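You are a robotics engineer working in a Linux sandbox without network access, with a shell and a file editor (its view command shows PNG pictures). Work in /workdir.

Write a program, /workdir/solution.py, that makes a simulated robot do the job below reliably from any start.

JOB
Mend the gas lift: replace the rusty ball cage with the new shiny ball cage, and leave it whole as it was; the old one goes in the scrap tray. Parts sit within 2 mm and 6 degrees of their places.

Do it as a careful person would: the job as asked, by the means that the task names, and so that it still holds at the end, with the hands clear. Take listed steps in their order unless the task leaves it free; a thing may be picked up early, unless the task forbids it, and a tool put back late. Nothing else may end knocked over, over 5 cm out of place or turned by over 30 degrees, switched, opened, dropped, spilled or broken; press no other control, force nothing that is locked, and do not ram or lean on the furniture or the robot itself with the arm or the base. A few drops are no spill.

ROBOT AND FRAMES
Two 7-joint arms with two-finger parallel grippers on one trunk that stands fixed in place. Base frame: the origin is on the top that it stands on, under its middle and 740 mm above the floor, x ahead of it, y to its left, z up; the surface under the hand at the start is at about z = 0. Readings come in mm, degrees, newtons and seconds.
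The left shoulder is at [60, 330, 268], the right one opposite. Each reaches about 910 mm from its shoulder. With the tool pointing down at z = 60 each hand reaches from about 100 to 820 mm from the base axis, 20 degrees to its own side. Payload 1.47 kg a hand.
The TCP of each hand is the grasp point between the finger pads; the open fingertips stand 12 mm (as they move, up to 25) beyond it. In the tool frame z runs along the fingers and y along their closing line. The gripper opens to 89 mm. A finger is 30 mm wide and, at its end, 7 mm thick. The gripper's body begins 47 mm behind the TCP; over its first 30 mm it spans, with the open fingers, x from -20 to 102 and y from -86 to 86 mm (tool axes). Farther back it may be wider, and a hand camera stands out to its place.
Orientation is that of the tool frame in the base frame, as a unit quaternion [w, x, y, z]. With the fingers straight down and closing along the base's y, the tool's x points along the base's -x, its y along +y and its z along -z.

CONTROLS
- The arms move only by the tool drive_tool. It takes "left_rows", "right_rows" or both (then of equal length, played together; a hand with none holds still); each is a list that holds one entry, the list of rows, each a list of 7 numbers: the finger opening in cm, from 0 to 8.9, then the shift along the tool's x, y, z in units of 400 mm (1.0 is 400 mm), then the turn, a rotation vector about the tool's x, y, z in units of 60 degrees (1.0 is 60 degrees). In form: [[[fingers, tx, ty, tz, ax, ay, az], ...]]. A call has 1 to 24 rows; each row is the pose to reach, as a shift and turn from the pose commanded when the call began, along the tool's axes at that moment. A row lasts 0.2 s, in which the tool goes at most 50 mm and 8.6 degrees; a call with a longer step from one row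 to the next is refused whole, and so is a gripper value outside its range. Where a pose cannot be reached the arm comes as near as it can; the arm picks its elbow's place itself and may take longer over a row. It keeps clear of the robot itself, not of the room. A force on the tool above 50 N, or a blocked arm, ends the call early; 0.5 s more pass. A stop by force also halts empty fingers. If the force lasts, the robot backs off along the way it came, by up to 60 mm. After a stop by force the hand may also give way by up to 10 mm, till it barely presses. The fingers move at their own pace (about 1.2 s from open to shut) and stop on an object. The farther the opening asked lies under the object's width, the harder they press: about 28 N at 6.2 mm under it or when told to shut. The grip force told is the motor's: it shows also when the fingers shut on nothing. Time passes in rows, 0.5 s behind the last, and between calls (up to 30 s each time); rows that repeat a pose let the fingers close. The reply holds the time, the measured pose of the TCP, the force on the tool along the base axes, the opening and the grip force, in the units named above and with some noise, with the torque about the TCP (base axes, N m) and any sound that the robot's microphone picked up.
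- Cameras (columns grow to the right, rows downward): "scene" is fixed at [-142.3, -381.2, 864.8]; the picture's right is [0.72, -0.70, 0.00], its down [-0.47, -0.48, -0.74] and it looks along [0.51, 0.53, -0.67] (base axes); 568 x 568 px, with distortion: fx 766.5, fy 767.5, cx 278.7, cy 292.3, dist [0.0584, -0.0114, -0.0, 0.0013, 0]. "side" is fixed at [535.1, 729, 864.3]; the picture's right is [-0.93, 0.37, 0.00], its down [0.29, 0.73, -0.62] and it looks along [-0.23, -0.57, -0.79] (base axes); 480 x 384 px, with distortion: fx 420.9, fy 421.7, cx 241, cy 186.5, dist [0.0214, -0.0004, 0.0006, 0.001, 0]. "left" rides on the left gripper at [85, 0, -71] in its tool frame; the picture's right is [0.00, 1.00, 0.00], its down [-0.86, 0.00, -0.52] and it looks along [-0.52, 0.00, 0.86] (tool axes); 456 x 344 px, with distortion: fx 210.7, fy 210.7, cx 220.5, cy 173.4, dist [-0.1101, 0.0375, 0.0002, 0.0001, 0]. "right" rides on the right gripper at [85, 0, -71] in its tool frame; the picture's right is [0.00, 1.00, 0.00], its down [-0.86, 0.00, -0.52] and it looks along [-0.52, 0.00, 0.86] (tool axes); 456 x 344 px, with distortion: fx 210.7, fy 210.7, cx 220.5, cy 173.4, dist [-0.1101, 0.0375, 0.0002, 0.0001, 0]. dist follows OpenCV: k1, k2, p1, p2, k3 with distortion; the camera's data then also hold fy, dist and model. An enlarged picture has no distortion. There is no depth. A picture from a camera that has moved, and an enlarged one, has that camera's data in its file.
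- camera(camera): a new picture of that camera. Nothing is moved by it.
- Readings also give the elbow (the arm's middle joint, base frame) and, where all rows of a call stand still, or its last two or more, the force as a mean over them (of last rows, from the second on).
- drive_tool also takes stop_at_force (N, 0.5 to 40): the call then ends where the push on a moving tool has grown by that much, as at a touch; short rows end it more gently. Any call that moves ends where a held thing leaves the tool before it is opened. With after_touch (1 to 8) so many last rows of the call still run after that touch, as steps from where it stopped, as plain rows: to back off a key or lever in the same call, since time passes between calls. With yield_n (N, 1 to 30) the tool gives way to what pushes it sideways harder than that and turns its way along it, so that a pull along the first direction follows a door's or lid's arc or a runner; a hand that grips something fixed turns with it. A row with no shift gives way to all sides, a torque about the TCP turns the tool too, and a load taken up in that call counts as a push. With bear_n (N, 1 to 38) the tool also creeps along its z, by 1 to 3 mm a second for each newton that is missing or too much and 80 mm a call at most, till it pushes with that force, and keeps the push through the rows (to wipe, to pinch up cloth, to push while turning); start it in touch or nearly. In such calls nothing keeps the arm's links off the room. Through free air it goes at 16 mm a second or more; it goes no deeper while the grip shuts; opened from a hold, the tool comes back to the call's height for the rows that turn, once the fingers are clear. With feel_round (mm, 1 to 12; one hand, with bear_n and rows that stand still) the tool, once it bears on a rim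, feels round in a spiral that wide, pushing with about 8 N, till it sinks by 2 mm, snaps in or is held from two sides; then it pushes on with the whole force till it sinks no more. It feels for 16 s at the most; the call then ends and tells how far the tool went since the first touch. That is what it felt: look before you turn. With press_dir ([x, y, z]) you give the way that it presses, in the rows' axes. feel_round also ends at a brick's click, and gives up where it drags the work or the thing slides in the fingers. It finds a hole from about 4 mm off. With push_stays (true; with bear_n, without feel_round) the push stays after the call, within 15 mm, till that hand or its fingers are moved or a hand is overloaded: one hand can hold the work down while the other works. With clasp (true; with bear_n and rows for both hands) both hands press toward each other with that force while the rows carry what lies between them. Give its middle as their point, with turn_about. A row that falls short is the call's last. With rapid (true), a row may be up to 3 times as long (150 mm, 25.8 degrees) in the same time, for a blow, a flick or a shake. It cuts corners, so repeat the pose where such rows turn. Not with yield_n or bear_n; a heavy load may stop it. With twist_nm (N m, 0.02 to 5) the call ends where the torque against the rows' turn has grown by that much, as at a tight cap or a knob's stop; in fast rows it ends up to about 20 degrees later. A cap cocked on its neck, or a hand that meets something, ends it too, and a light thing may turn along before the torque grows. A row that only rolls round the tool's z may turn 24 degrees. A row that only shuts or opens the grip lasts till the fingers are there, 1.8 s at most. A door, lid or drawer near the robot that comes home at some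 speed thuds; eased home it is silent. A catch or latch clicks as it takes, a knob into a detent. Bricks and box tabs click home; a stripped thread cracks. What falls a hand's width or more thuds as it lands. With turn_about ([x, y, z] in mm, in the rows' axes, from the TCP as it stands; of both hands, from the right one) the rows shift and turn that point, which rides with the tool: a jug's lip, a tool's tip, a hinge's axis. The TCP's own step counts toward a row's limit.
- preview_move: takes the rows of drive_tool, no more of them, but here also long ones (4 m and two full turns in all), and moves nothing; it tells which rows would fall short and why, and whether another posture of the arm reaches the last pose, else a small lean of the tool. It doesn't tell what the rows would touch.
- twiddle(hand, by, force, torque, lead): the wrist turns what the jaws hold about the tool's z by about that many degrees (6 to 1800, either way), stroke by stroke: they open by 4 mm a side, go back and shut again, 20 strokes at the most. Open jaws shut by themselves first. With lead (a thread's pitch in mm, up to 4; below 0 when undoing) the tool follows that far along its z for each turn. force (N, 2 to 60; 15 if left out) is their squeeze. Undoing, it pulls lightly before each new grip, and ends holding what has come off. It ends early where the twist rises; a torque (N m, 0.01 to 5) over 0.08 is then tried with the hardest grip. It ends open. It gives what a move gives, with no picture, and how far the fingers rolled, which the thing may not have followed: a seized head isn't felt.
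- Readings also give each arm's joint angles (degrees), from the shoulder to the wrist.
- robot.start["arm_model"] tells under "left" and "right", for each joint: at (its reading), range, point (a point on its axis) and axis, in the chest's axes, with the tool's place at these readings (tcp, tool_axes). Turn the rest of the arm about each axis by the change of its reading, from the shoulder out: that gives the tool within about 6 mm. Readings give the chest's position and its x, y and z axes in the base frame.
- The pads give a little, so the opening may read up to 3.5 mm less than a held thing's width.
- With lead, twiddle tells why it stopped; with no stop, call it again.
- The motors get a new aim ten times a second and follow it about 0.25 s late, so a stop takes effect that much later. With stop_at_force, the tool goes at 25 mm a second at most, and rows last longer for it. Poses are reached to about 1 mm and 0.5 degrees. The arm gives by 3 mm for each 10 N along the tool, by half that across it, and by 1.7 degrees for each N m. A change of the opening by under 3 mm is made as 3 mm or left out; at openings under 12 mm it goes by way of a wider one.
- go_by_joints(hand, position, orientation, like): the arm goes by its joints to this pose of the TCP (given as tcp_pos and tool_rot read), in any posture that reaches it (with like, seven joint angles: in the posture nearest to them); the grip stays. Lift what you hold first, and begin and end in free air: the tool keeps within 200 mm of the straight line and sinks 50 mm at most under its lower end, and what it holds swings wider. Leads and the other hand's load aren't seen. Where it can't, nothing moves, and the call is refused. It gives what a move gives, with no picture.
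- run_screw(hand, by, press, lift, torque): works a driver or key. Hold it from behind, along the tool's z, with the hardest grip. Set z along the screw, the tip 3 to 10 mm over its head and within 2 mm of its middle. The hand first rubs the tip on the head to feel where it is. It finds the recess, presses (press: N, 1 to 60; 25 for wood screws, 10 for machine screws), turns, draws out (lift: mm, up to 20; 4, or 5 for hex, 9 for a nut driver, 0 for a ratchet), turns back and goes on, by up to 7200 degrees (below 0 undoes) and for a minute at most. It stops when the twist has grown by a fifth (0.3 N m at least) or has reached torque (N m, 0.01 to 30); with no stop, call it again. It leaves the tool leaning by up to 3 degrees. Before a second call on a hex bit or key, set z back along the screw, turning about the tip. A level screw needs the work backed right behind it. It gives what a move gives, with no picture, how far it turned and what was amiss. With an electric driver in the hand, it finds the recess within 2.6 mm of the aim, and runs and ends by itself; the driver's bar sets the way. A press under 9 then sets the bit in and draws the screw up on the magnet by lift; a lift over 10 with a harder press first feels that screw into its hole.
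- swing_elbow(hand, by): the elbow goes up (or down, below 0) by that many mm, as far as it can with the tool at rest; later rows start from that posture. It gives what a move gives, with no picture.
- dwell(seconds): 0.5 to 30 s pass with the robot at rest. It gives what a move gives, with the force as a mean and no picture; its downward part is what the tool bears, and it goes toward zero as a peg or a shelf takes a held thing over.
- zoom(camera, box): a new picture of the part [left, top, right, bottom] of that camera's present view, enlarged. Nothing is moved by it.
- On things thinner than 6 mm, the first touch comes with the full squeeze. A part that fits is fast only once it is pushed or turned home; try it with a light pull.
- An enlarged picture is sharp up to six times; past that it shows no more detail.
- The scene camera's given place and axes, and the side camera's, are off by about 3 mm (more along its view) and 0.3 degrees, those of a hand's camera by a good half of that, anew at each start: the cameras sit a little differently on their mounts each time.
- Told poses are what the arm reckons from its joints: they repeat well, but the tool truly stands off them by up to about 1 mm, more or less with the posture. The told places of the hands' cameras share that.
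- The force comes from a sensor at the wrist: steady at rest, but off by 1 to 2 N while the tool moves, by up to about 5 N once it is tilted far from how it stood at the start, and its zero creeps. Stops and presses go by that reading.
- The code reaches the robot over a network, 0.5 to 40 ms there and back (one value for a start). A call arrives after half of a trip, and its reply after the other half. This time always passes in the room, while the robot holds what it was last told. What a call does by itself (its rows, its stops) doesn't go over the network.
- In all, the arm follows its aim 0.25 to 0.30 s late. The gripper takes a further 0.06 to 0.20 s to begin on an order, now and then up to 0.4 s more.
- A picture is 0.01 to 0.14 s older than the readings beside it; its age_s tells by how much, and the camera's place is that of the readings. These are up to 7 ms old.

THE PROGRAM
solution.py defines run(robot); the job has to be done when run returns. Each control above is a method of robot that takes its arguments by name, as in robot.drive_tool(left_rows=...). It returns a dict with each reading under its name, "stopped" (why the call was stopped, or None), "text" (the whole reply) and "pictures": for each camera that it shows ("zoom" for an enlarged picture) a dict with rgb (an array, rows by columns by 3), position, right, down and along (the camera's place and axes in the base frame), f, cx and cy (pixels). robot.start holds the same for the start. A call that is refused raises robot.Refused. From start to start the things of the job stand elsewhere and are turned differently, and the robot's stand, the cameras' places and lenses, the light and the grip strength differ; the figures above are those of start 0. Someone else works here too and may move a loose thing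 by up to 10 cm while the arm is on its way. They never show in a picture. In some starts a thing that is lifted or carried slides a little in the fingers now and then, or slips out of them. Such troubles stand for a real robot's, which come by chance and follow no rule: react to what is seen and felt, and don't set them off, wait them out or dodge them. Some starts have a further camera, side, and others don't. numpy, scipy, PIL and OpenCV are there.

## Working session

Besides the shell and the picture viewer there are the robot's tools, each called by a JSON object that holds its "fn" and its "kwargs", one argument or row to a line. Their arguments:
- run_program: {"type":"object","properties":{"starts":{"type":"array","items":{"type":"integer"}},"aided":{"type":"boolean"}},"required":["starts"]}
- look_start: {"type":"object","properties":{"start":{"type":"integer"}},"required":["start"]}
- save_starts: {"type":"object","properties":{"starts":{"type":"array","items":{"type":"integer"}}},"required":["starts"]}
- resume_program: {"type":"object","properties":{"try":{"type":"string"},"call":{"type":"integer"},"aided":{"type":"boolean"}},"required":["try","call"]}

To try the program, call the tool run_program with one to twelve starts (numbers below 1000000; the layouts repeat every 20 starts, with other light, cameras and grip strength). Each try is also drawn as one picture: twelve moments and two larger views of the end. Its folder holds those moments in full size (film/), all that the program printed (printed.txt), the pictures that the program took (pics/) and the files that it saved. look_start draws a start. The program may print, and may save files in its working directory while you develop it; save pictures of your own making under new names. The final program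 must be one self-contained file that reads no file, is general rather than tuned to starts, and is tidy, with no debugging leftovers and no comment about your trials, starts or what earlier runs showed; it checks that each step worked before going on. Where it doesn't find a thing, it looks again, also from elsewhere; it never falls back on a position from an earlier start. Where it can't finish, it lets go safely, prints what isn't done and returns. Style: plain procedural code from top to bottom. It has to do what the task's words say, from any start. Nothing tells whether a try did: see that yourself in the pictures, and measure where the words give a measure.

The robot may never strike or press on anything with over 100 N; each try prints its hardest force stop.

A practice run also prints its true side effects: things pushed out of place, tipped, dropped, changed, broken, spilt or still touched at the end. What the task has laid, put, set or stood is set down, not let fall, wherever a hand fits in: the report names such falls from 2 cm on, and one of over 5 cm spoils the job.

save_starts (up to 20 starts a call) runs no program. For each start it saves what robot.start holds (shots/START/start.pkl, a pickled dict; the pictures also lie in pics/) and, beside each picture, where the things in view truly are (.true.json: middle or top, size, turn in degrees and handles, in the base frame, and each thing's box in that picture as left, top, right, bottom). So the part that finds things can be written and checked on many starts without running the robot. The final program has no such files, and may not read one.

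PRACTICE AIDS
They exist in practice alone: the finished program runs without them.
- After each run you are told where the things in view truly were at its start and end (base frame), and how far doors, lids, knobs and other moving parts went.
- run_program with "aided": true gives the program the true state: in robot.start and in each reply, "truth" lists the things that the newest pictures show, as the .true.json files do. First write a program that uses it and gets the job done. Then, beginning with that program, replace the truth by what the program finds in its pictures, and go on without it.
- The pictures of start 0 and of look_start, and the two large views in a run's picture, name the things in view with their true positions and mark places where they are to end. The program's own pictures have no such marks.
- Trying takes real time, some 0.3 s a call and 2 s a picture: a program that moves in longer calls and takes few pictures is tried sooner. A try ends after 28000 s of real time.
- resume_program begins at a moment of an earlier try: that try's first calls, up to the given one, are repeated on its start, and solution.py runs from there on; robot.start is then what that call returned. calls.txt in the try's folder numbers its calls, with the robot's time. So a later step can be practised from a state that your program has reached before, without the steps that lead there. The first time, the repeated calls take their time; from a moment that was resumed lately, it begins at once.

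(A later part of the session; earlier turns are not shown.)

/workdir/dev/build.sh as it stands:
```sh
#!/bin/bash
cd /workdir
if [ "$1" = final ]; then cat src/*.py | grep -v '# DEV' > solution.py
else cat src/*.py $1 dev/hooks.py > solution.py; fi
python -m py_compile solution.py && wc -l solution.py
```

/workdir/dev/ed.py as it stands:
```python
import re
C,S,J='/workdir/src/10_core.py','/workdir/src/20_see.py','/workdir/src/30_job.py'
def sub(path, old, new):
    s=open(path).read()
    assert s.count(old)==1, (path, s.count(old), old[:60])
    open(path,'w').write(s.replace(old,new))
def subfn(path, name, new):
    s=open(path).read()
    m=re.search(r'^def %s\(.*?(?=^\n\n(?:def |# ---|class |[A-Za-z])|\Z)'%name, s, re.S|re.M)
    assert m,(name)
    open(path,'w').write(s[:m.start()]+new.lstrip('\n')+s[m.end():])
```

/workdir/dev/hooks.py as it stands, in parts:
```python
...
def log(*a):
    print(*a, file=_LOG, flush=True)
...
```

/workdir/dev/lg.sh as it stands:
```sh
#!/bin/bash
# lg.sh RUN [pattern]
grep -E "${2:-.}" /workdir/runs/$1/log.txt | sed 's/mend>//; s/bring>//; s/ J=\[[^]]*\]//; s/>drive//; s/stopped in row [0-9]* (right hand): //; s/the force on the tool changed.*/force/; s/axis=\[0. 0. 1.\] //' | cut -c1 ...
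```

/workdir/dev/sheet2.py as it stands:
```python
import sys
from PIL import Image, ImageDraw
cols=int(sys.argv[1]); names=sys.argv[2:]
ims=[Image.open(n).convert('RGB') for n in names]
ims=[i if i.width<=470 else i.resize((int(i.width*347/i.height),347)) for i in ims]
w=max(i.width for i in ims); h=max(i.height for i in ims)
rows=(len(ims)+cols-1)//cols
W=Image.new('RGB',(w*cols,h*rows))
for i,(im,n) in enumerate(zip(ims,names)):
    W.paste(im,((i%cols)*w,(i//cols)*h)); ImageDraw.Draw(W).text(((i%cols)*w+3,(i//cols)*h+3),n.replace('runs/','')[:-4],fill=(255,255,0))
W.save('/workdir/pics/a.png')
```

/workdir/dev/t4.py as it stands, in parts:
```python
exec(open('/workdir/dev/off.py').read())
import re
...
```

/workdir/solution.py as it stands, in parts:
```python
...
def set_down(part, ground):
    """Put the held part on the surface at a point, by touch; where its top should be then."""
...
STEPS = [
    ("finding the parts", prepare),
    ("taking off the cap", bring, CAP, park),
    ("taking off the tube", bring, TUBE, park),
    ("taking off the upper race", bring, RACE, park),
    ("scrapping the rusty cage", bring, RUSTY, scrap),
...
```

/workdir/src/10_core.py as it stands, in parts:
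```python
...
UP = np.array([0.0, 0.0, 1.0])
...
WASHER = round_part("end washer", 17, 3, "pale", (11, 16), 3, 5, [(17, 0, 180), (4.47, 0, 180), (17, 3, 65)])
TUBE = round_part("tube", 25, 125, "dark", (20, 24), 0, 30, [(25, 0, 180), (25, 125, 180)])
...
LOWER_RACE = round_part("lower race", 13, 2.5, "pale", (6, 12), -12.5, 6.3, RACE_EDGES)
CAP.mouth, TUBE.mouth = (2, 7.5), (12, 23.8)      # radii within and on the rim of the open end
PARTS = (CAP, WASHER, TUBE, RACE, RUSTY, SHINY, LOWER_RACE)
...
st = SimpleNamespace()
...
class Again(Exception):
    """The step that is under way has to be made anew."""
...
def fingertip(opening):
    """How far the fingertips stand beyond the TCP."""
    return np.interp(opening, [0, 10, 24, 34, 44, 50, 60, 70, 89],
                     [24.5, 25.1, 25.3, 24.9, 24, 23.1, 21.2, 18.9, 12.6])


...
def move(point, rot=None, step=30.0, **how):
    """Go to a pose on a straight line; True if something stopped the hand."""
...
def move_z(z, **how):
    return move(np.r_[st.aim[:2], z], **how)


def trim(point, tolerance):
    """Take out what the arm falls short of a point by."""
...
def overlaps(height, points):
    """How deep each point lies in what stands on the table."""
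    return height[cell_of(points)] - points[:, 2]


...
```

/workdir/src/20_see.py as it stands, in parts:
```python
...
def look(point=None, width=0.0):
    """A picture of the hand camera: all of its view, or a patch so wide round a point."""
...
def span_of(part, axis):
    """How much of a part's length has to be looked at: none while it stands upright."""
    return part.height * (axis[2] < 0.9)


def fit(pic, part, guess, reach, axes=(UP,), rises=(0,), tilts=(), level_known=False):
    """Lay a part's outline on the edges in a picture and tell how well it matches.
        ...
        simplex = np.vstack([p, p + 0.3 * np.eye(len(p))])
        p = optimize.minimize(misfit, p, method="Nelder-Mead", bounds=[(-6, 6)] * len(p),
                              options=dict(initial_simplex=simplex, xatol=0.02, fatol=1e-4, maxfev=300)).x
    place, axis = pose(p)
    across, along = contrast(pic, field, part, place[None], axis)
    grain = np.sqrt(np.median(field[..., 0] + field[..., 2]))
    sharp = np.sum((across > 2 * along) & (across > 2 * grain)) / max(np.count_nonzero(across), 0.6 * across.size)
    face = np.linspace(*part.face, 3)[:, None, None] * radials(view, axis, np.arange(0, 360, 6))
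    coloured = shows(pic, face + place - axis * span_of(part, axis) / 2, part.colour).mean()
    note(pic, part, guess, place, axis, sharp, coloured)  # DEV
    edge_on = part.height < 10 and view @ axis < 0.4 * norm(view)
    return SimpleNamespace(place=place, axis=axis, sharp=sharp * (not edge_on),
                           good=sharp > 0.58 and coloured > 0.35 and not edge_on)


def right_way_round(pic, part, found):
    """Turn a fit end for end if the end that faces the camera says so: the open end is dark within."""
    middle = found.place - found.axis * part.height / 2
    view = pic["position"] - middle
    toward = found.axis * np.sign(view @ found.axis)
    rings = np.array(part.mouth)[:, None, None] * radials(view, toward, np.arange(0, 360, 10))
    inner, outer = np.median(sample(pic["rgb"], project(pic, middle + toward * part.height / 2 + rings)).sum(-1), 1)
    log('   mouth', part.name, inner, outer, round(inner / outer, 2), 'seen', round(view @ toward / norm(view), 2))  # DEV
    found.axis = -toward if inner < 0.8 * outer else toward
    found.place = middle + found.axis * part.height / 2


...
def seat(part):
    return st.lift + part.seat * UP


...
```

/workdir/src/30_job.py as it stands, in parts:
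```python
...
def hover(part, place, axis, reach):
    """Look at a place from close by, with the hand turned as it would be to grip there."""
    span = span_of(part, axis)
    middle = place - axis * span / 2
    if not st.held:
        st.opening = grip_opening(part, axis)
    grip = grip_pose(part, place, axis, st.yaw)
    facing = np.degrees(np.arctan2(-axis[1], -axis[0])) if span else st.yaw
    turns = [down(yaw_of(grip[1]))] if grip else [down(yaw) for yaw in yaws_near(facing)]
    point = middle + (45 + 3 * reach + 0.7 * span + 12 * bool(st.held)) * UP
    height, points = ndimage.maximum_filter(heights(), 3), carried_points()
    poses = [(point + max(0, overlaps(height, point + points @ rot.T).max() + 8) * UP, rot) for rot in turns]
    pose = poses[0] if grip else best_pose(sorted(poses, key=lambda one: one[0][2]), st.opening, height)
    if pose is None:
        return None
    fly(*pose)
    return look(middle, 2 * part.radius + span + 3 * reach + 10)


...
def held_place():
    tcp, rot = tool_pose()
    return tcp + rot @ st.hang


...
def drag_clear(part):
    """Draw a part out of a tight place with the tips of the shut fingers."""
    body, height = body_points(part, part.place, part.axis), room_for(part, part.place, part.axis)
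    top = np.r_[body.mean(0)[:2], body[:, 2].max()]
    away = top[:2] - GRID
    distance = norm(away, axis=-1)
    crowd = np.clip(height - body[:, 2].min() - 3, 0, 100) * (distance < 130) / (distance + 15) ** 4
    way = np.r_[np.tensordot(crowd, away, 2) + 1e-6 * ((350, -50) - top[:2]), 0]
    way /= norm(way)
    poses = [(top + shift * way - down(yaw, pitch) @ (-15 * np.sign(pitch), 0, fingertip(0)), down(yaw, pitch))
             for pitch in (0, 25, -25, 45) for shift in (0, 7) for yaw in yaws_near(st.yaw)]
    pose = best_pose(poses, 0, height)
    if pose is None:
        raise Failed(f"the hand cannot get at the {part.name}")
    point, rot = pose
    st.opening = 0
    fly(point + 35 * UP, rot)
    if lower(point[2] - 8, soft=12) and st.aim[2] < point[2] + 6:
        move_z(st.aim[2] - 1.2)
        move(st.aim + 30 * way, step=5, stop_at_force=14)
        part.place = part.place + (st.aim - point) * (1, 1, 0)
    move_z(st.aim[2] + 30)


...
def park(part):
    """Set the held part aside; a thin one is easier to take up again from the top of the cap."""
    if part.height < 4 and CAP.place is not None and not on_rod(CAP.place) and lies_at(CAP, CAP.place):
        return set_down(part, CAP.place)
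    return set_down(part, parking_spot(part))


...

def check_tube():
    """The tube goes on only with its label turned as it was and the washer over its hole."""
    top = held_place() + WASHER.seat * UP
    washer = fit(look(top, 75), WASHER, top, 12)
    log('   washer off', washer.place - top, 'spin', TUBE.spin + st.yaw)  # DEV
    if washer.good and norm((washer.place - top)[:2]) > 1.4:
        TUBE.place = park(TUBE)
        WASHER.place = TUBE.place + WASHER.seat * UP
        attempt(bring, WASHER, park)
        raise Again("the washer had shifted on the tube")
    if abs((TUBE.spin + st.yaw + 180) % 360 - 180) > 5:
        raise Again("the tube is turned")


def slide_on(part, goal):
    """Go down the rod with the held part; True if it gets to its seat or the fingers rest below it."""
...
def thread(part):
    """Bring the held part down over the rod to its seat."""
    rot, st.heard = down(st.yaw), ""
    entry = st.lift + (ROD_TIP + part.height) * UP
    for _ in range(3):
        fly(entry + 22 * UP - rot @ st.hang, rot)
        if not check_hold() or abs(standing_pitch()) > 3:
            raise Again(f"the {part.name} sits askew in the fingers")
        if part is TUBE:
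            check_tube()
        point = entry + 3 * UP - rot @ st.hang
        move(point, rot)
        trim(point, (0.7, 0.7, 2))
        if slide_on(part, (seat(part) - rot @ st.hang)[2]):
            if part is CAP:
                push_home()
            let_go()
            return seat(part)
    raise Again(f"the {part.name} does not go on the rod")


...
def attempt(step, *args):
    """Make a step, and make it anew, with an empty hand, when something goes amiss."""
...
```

View /workdir/pics/a.png

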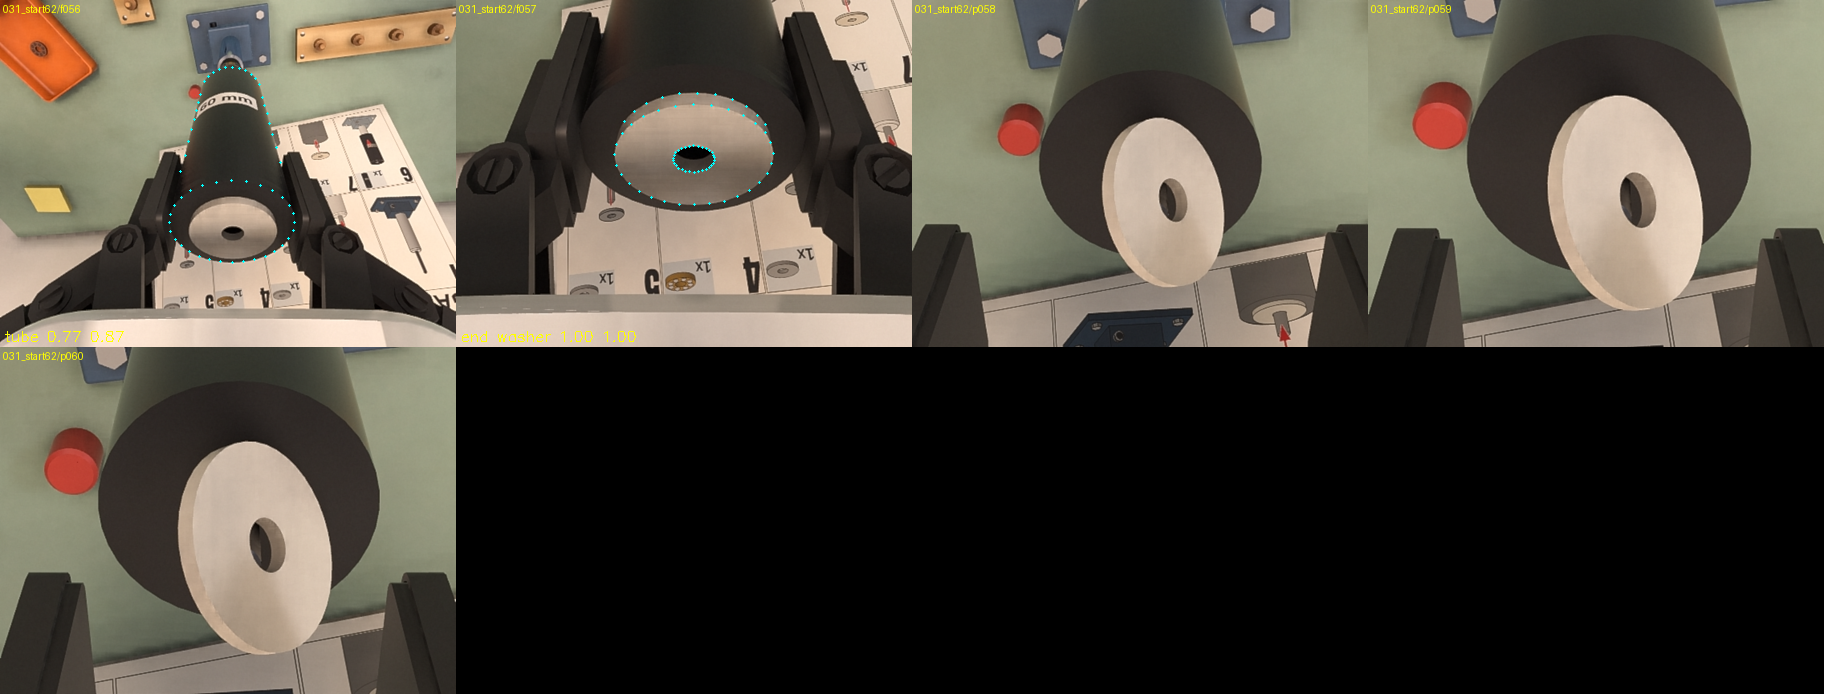

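```bash
cd /workdir; cat > /tmp/e.py <<'EOF'
import sys; sys.path.insert(0,'/workdir/dev')
from ed import *
sub(C,'CAP.mouth, TUBE.mouth = (2, 7.5), (12, 23.8) ','CAP.mouth, TUBE.mouth = (2, 7.5), (9, 18.5)  ')
sub(S,'axis * span_of(part, axis) / 2, part.colour','axis * span_of(part, axis) / 4, part.colour')
sub(S,"round(inner / outer, 2)","round(inner / (outer + 1), 2)")
sub(J,'''    poses = [(point + max(0, overlaps(height, point + points @ rot.T).max() + 8) * UP, rot) for rot in turns]
''','''    poses = [(point + span / 2 * rot[:, 0], rot) for rot in turns]
    poses = [(at + max(0, overlaps(height, at + points @ rot.T).max() + 8) * UP, rot) for at, rot in poses]
''')
sub(J,'st.aim[2] < point[2] + 6:','st.aim[2] < point[2] + part.radius / 2:')
subfn(J,'check_tube','''def washer_offset():
    """How far the washer lies off the middle of the held tube; inf if it is not seen lying flat."""
    top = held_place() + WASHER.seat * UP
    washer = fit(look(top, 75), WASHER, top, 12)
    log('   washer off', washer.place - top, 'spin', TUBE.spin + st.yaw)  # DEV
    return norm((washer.place - top) * (1, 1, 0.5)) if washer.good else np.inf


def start_tube(goal):
    """Slide the tube on until the rod shows in the washer; a washer that is in its way is set aside."""
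    if abs((TUBE.spin + st.yaw + 180) % 360 - 180) > 5:
        raise Again("the tube is turned")
    above, offset = st.aim[2], washer_offset()
    if offset == np.inf or offset < 1.4 and (not slide_on(TUBE, goal + 14) or washer_offset() < 2):
        return
    move_z(above + 20, step=5)
    TUBE.place = park(TUBE)
    WASHER.place = TUBE.place + WASHER.seat * UP
    attempt(bring, WASHER, park)
    raise Again("the washer had shifted on the tube")
''')
sub(J,'''        if part is TUBE:
            check_tube()
        point = entry + 3 * UP - rot @ st.hang
        move(point, rot)
        trim(point, (0.7, 0.7, 2))
        if slide_on(part, (seat(part) - rot @ st.hang)[2]):
''','''        point, goal = entry + 3 * UP - rot @ st.hang, (seat(part) - rot @ st.hang)[2]
        move(point, rot)
        trim(point, (0.7, 0.7, 2))
        if part is TUBE:
            start_tube(goal)
        if slide_on(part, goal):
''')
EOF
python /tmp/e.py; grep -n "def washer_offset" -A52 src/30_job.py; grep -h "washer off" runs/03*/log.txt runs/027*/log.txt runs/025*/log.txt | cut -c1-45 | tr '\n' ' '
```

```text
352:def washer_offset():
353-    """How far the washer lies off the middle of the held tube; inf if it is not seen lying flat."""
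354-    top = held_place() + WASHER.seat * UP
355-    washer = fit(look(top, 75), WASHER, top, 12)
356-    log('   washer off', washer.place - top, 'spin', TUBE.spin + st.yaw)  # DEV
357-    return norm((washer.place - top) * (1, 1, 0.5)) if washer.good else np.inf
358-
359-
360-def start_tube(goal):
361-    """Slide the tube on until the rod shows in the washer; a washer that is in its way is set aside."""
362-    if abs((TUBE.spin + st.yaw + 180) % 360 - 180) > 5:
363-        raise Again("the tube is turned")
364-    above, offset = st.aim[2], washer_offset()
365-    if offset == np.inf or offset < 1.4 and (not slide_on(TUBE, goal + 14) or washer_offset() < 2):
366-        return
367-    move_z(above + 20, step=5)
368-    TUBE.place = park(TUBE)
369-    WASHER.place = TUBE.place + WASHER.seat * UP
370-    attempt(bring, WASHER, park)
371-    raise Again("the washer had shifted on the tube")
372-
373-
374-def slide_on(part, goal):
375-    """Go down the rod with the held part; True if it gets to its seat or the fingers rest below it."""
376-    rest = max(goal, seat(TUBE if part is WASHER else LOWER_RACE)[2] + fingertip(2 * part.radius))
377-    for stall in range(5):
378-        if not lower(goal - 2, force=6, soft=8) or st.aim[2] < rest + 2:
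379-            return True
380-        if stall == 2:
381-            if st.aim[2] > goal + 38:
382-                break
383-            drive([np.zeros(6)] * 3, bear_n=8, feel_round=3)
384-    return False
385-
386-
387-def push_home():
388-    """Press the cap until it snaps on."""
389-    for _ in range(10):
390-        if "snap" in st.heard or st.reading["right_contact_force"][2] > 28:
391-            break
392-        move_z(st.aim[2] - 2, step=1)
393-    move_z(tool_pose()[0][2], step=3)
394-    if "snap" not in st.heard:
395-        raise Again("the cap did not snap on")
396-
397-
398-def thread(part):
399-    """Bring the held part down over the rod to its seat."""
400-    rot, st.heard = down(st.yaw), ""
401-    entry = st.lift + (ROD_TIP + part.height) * UP
402-    for _ in range(3):
403-        fly(entry + 22 * UP - rot @ st.hang, rot)
404-        if not check_hold() or abs(standing_pitch()) > 3:
   washer off [0.13 0.44 0.04] spin -0.275736    washer off [-0.66  0.23  0.58] spin 0.0671    washer off [-0.46  0.04  0.69] spin -0.047    washer off [-0.74  0.38  0.77] spin -0.047    washer off [-0.29  0.04  0.47] spin 0.0676    washer off [-0.27  0.31  0.33] spin -0.046    washer off [-1.13  0.31  1.24] spin -0.047    washer off [-0.78  0.02  0.97] spin 0.0677    washer off [-0.88  0.36  0.62] spin -0.047    washer off [-0.43  0.52  0.47] spin 0.0195    washer off [-0.16  0.17 -2.74] spin -0.021    washer off [-0.27  0.19  0.28] spin -0.208    washer off [-5.1  -0.66  1.05] spin 0.4773    washer off [ 1.58 -0.07 -3.83] spin -0.330    washer off [-0.38 -1.14  0.3 ] spin -0.047    washer off [-0.12 -0.08  0.41] spin 0.0671    washer off [2.11 4.99 0.3 ] spin -0.046884    washer off [-0.01  0.18 -2.76] spin 0.0670    washer off [-0.45  0.14  0.72] spin 0.0673    washer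 off [-0.05  0.45  0.27] spin 0.1814    washer off [-0.89  0.04  0.94] spin 0.0666    washer off [-0.39  0.23  0.53] spin -0.047    washer off [-0.7   0.25  0.77] spin -0.161    washer off [-10.45   2.25   1.48] spin 0.0    washer off [-0.3   0.39  0.58] spin 0.0672    washer off [-0.23  0.35  0.47] spin -0.047    washer off [-0.17  0.16  0.43] spin 0.2951    washer off [-0.65  0.13  0.69] spin 0.5239    washer off [-0.21  0.21  0.22] spin 0.0673    washer off [-0.11  0.49  0.32] spin -0.275    washer off [-6.36 -1.82 -0.9 ] spin -0.161    washer off [-0.27  0.64  0.75] spin 0.0674    washer off [0.05 0.35 0.06] spin 0.2959280 
```

```bash
cd /workdir; cat > /tmp/e.py <<'EOF'
import sys; sys.path.insert(0,'/workdir/dev')
from ed import *
sub(J,'washer = fit(look(top, 75), WASHER, top, 12)','washer = fit(look(top, 75), WASHER, top, 12, level_known=True)')
sub(J,'norm((washer.place - top) * (1, 1, 0.5))','norm(washer.place - top)')
EOF
python /tmp/e.py
cat > dev/x4.py <<'EOF'

# experiment: lay the washer off centre on the parked tube and skip the first look at it
_wo, _X = washer_offset, SimpleNamespace(first=True)
def washer_offset():
    v = _wo()
    if _X.first:
        _X.first = False; log('INJECT skip', v); return 0
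    return v
def _exp():
    rng = np.random.default_rng(int(st.robot.start['pictures']['right']['rgb'].sum()))
    a = rng.uniform(0, 6.28); off = rng.uniform(1.2, 2.6) * np.array([np.cos(a), np.sin(a), 0])
    log('INJECT off', off)
    WASHER.place = TUBE.place + WASHER.seat * UP
    attempt(bring, WASHER, lambda p: set_down(p, TUBE.place + off))
    WASHER.place = None
STEPS[3:8] = [('exp', _exp)]
STEPS.pop()
EOF
dev/build.sh dev/x4.py; python - <<'EOF'
exec(open('/workdir/solution.py').read().split('# ---------------------------------------------------------------- dev hooks')[0])
print([s[0] for s in STEPS])
EOF
```

```text
1236 solution.py
['finding the parts', 'taking off the cap', 'taking off the tube', 'exp', 'seating the tube', 'seating the end washer', 'seating the cap']
```

{"fn": "run_program", "kwargs": {
  "starts": [78,79,80,81,82,83],
  "aided": true
}}

```text
start 78: the program ran to its end; ended at 184 s after 171 calls; force stops 0; side effects: none; picture: runs/032_start78/film.png
truly, at the start (base frame, mm): shiny ball cage middle [255.0, -80.0, 25.0], turned -90.0 degrees; lift tube middle [325.0, 50.0, 107.0], turned -90.0 degrees; end washer middle [325.0, 50.0, 171.0], turned -90.0 degrees; retaining cap middle [325.0, 50.0, 183.0], turned -90.0 degrees; scrap tray top [426.0, -216.0, 4.0], turned -117.0 degrees; leaflet middle [481.0, 162.0, 133.0], turned -89.0 degrees; scrap tray middle [426.0, -216.0, 13.0], turned -117.0 degrees
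truly, at the end (base frame, mm): shiny ball cage middle [255.0, -80.0, 25.0], turned -90.0 degrees; lift tube middle [325.0, 50.0, 107.0], turned -90.0 degrees; end washer middle [325.0, 50.0, 171.0], turned -83.0 degrees; retaining cap middle [325.0, 50.0, 183.0], turned -89.0 degrees; scrap tray top [426.0, -216.0, 4.0], turned -117.0 degrees; leaflet middle [481.0, 162.0, 133.0], turned -89.0 degrees; scrap tray middle [426.0, -216.0, 13.0], turned -117.0 degrees
Done.

start 79: the program ran to its end; ended at 287 s after 246 calls; force stops 0; side effects: none; picture: runs/032_start79/film.png
truly, at the start (base frame, mm): shiny ball cage middle [205.0, 70.0, 25.0], turned -90.0 degrees; lift tube middle [275.0, 200.0, 107.0], turned -90.0 degrees; end washer middle [275.0, 200.0, 171.0], turned -90.0 degrees; retaining cap middle [275.0, 200.0, 183.0], turned -90.0 degrees; scrap tray top [266.0, -63.0, 4.0], turned -99.0 degrees; leaflet middle [508.0, 150.0, 133.0], turned -88.0 degrees; scrap tray middle [266.0, -63.0, 13.0], turned -99.0 degrees
truly, at the end (base frame, mm): shiny ball cage middle [205.0, 70.0, 25.0], turned -90.0 degrees; lift tube middle [275.0, 200.0, 107.0], turned -89.0 degrees; end washer middle [275.0, 200.0, 171.0], turned -82.0 degrees; retaining cap middle [275.0, 200.0, 183.0], turned -89.0 degrees; scrap tray top [266.0, -63.0, 4.0], turned -99.0 degrees; leaflet middle [508.0, 150.0, 133.0], turned -88.0 degrees; scrap tray middle [266.0, -63.0, 13.0], turned -99.0 degrees
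Once more: the washer had shifted on the tube.
Done.

start 80: the program ran to its end; ended at 275 s after 252 calls; force stops 0; side effects: none; picture: runs/032_start80/film.png
truly, at the start (base frame, mm): shiny ball cage middle [305.0, 20.0, 25.0], turned -90.0 degrees; lift tube middle [375.0, 150.0, 107.0], turned -90.0 degrees; end washer middle [375.0, 150.0, 171.0], turned -90.0 degrees; retaining cap middle [375.0, 150.0, 183.0], turned -90.0 degrees; scrap tray top [425.0, -164.0, 4.0], turned -92.0 degrees; leaflet middle [638.0, 270.0, 133.0], turned -97.0 degrees; scrap tray middle [425.0, -164.0, 13.0], turned -92.0 degrees
truly, at the end (base frame, mm): shiny ball cage middle [305.0, 20.0, 25.0], turned -90.0 degrees; lift tube middle [375.0, 149.0, 107.0], turned -88.0 degrees; end washer middle [375.0, 150.0, 171.0], turned -89.0 degrees; retaining cap middle [375.0, 150.0, 183.0], turned -89.0 degrees; scrap tray top [425.0, -164.0, 4.0], turned -92.0 degrees; leaflet middle [638.0, 270.0, 133.0], turned -97.0 degrees; scrap tray middle [425.0, -164.0, 13.0], turned -92.0 degrees
Once more: the washer had shifted on the tube.
Done.

start 81: the program ran to its end; ended at 193 s after 177 calls; force stops 0; side effects: none; picture: runs/032_start81/film.png
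truly, at the start (base frame, mm): shiny ball cage middle [305.0, -30.0, 25.0], turned -90.0 degrees; lift tube middle [375.0, 100.0, 107.0], turned -90.0 degrees; end washer middle [375.0, 100.0, 171.0], turned -90.0 degrees; retaining cap middle [375.0, 100.0, 183.0], turned -90.0 degrees; scrap tray top [238.0, -118.0, 4.0], turned 93.0 degrees; scrap tray middle [238.0, -118.0, 13.0], turned 93.0 degrees; leaflet middle [570.0, 87.0, 133.0], turned -75.0 degrees
truly, at the end (base frame, mm): shiny ball cage middle [305.0, -30.0, 25.0], turned -90.0 degrees; lift tube middle [375.0, 101.0, 107.0], turned -89.0 degrees; end washer middle [375.0, 100.0, 171.0], turned -89.0 degrees; retaining cap middle [375.0, 100.0, 183.0], turned -89.0 degrees; scrap tray top [238.0, -118.0, 4.0], turned 93.0 degrees; leaflet middle [570.0, 87.0, 133.0], turned -75.0 degrees; scrap tray middle [238.0, -118.0, 13.0], turned 93.0 degrees
Done.

start 82: the program ran to its end; ended at 282 s after 252 calls; force stops 0; side effects: none; picture: runs/032_start82/film.png
truly, at the start (base frame, mm): shiny ball cage middle [205.0, -80.0, 25.0], turned -90.0 degrees; lift tube middle [275.0, 50.0, 107.0], turned -90.0 degrees; end washer middle [275.0, 50.0, 171.0], turned -90.0 degrees; retaining cap middle [275.0, 50.0, 183.0], turned -90.0 degrees; scrap tray top [247.0, -244.0, 4.0], turned -66.0 degrees; leaflet middle [536.0, 104.0, 133.0], turned -83.0 degrees; scrap tray middle [247.0, -244.0, 13.0], turned -66.0 degrees
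truly, at the end (base frame, mm): shiny ball cage middle [205.0, -80.0, 25.0], turned -90.0 degrees; lift tube middle [276.0, 50.0, 107.0], turned -90.0 degrees; end washer middle [275.0, 50.0, 171.0], turned -88.0 degrees; retaining cap middle [275.0, 50.0, 183.0], turned -89.0 degrees; scrap tray top [247.0, -244.0, 4.0], turned -66.0 degrees; leaflet middle [536.0, 104.0, 133.0], turned -83.0 degrees; scrap tray middle [247.0, -244.0, 13.0], turned -66.0 degrees; pen pot middle [595.0, 540.0, 49.0], turned -90.0 degrees
Once more: the washer had shifted on the tube.
Done.

start 83: the program ran to its end; ended at 174 s after 166 calls; force stops 0; side effects: none; picture: runs/032_start83/film.png
truly, at the start (base frame, mm): shiny ball cage middle [305.0, -130.0, 25.0], turned -90.0 degrees; lift tube middle [375.0, 0.0, 107.0], turned -90.0 degrees; end washer middle [375.0, 0.0, 171.0], turned -90.0 degrees; retaining cap middle [375.0, 0.0, 183.0], turned -90.0 degrees; scrap tray top [345.0, -252.0, 4.0], turned -85.0 degrees; leaflet middle [627.0, 5.0, 133.0], turned -75.0 degrees; scrap tray middle [345.0, -252.0, 13.0], turned -85.0 degrees
truly, at the end (base frame, mm): shiny ball cage middle [305.0, -130.0, 25.0], turned -90.0 degrees; lift tube middle [375.0, 1.0, 107.0], turned -86.0 degrees; end washer middle [376.0, 0.0, 171.0], turned -86.0 degrees; retaining cap middle [375.0, 0.0, 183.0], turned -89.0 degrees; scrap tray top [345.0, -252.0, 4.0], turned -85.0 degrees; leaflet middle [627.0, 5.0, 133.0], turned -75.0 degrees; scrap tray middle [345.0, -252.0, 13.0], turned -85.0 degrees
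Done.
```

```bash
cd /workdir; for s in 78 79 80 81 82 83; do echo == $s; dev/lg.sh 032_start$s 'INJECT|washer|STOP' 150 | grep -v "^#.*\(prepare\|set_down\)" | awk '/INJECT skip/{f=1} f'| head -8; done; python dev/sheet2.py 3 $(for s in 78 79 80 81 82 83; do n=$(awk '/INJECT skip/{f=1} f&&/FIT.*washer/{print $2; exit}' runs/032_start$s/log.txt); echo runs/032_start$s/f${n#p}.png; done)
```

```text
== 78
INJECT skip 0.9440728753392784
#134   pic p026 attempt>mount>thread>start_tube>washer_offset>washer_offset
   FIT p026 end washer guess=[325.96  48.9  185.71] got=[325.63  49.81 185.71] sharp=0.89 col=1.00
   washer off [-0.33  0.92  0.  ] spin 0.18174412196713785
   FIT p028 end washer guess=[325.39  49.44 173.13] got=[325.02  49.87 173.73] sharp=0.85 col=0.94
   PUT end washer [325.39  49.44 173.13] [325.02  49.87 173.73]
== 79
INJECT skip 1.4260551233256167
#127   pic p026 attempt>mount>thread>start_tube>washer_offset>washer_offset
   FIT p026 end washer guess=[273.44 199.86 183.7 ] got=[277.95 201.08 183.7 ] sharp=0.29 col=0.71
   washer off [4.52 1.21 0.  ] spin 0.06718793235807574
   FIT p028 end washer guess=[ 380.   -150.    127.44] got=[ 377.38 -148.51  128.13] sharp=1.00 col=1.00
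#148 [172.8] attempt>mount>thread>start_tube>attempt>bring>take>grip>lower>move_z r p=[377.6, -148.2, 148.8] ypr=[-7.6  0.   0. ] F=[-0.2, 0.3, 0.5] g
   FIT p029 end washer guess=[ 377.18 -149.36  150.93] got=[ 375.57 -148.47  150.52] axis=[-0.  0.  1.] sharp=0.89 col=0.92
   hang end washer [ 0.69 -1.01 21.37] -> [ 2.4  -0.35 21.78] axis [ 0.  0. -1.]
== 80
INJECT skip 2.091040205020765
#130   pic p026 attempt>mount>thread>start_tube>washer_offset>washer_offset
   FIT p026 end washer guess=[373.33 150.26 185.35] got=[377.1  147.18 185.35] sharp=0.47 col=0.98
   washer off [ 3.77 -3.08  0.  ] spin 0.1814304479336286
   FIT p028 end washer guess=[220.   150.   127.74] got=[220.51 150.15 127.72] sharp=1.00 col=1.00
#151 [162.3] attempt>mount>thread>start_tube>attempt>bring>take>grip>lower>move_z r p=[219.6, 150.1, 149.6] ypr=[-7.7 -0.1  0. ] F=[-0.4, 0.0, 0.8] g=
   FIT p029 end washer guess=[220.71 149.55 150.12] got=[220.76 149.92 150.08] axis=[-0.  0.  1.] sharp=0.95 col=0.92
   hang end washer [-0.53 -0.48 22.28] -> [-0.54 -0.11 22.32] axis [ 0.  0. -1.]
== 81
INJECT skip 1.672063874966578
#134   pic p027 attempt>mount>thread>start_tube>washer_offset>washer_offset
   FIT p027 end washer guess=[375.4   99.39 184.32] got=[376.49  99.34 184.32] sharp=0.87 col=0.94
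   washer off [ 1.1  -0.05  0.  ] spin -0.04686158986451261
   FIT p029 end washer guess=[375.38  99.79 172.55] got=[375.21  99.85 173.65] sharp=0.85 col=0.94
   PUT end washer [375.38  99.79 172.55] [375.21  99.85 173.65]
#163 [175.6] attempt>mount>thread>slide_on>lower>move_z r p=[374.7, 100.5, 213.4] ypr=[-7.5  0.4  0.2] F=[0.4, 0.0, 1.2] g=19.6/27.2 STOP force
#164 [176.8] attempt>mount>thread>slide_on>lower>move_z r p=[375.0, 100.6, 213.4] ypr=[-7.5  0.4  0.2] F=[0.1, -0.5, 1.1] g=19.6/27.9 STOP force
== 82
INJECT skip 2.7244725551284916
#130   pic p026 attempt>mount>thread>start_tube>washer_offset>washer_offset
   FIT p026 end washer guess=[277.14  49.36 184.66] got=[285.18  51.49 184.66] sharp=0.37 col=0.92
   washer off [8.03 2.13 0.  ] spin -0.04714079295867091
   FIT p028 end washer guess=[180.   140.   127.84] got=[179.65 141.02 128.4 ] sharp=1.00 col=1.00
   FIT p029 end washer guess=[179.15 140.72 149.1 ] got=[180.15 140.98 148.31] axis=[-0.01  0.    1.  ] sharp=0.98 col=0.86
   hang end washer [ 0.12 -0.55 21.6 ] -> [-0.84 -0.17 22.39] axis [ 0.01 -0.   -1.  ]
   FIT p031 end washer guess=[350.83 -18.08  50.3 ] got=[351.03 -18.21  49.89] axis=[-0.02 -0.    1.  ] sharp=0.94 col=0.91
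== 83
INJECT skip 2.191357737549949
#129 [134.2] attempt>mount>thread>start_tube>slide_on>lower>move_z r p=[374.9, 0.4, 181.5] ypr=[-7.2 -0.  -0.1] F=[-0.5, -0.5, -2.6] g=49.1/26.7 STOP 
#130   pic p026 attempt>mount>thread>start_tube>washer_offset>washer_offset
   FIT p026 end washer guess=[375.04   0.19 190.98] got=[375.85  -0.12 190.98] sharp=1.00 col=0.99
   washer off [ 0.82 -0.31  0.  ] spin -0.16143968471736692
   FIT p028 end washer guess=[374.35  -0.18 172.33] got=[374.63   0.07 172.11] sharp=0.85 col=0.94
   PUT end washer [374.35  -0.18 172.33] [374.63   0.07 172.11]
```

View /workdir/pics/a.png

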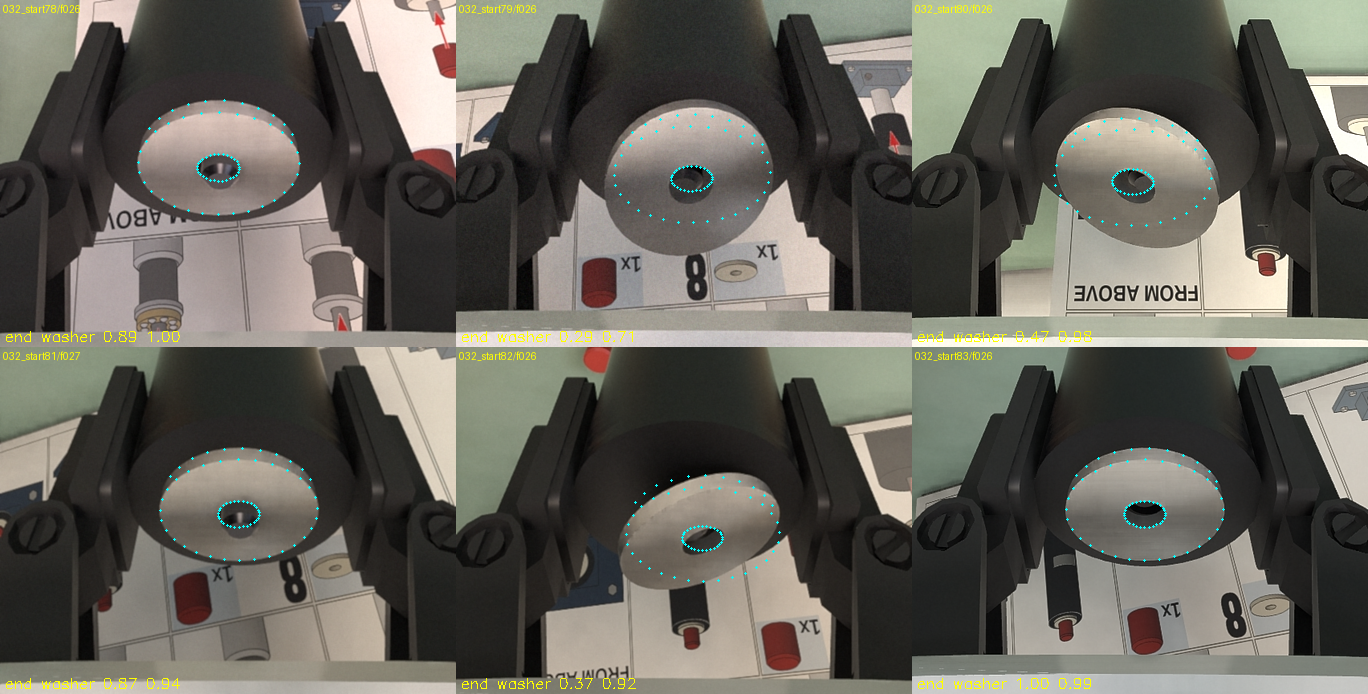

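```bash
cd /workdir; cat > /tmp/e.py <<'EOF'
import sys; sys.path.insert(0,'/workdir/dev')
from ed import *
sub(J,'''    rest = max(goal, seat(TUBE if part is WASHER else LOWER_RACE)[2] + fingertip(2 * part.radius))
''','''    ledge = seat(TUBE if part is WASHER else LOWER_RACE)[2]
    rest = goal if part is TUBE else max(goal, ledge + fingertip(2 * part.radius))
''')
EOF
python /tmp/e.py; sed -i 's/^PICK = .*/PICK = [0, 2, 3, 4, 5, 7]/' dev/inj.py; dev/build.sh dev/inj.py
```

```text
1252 solution.py
```

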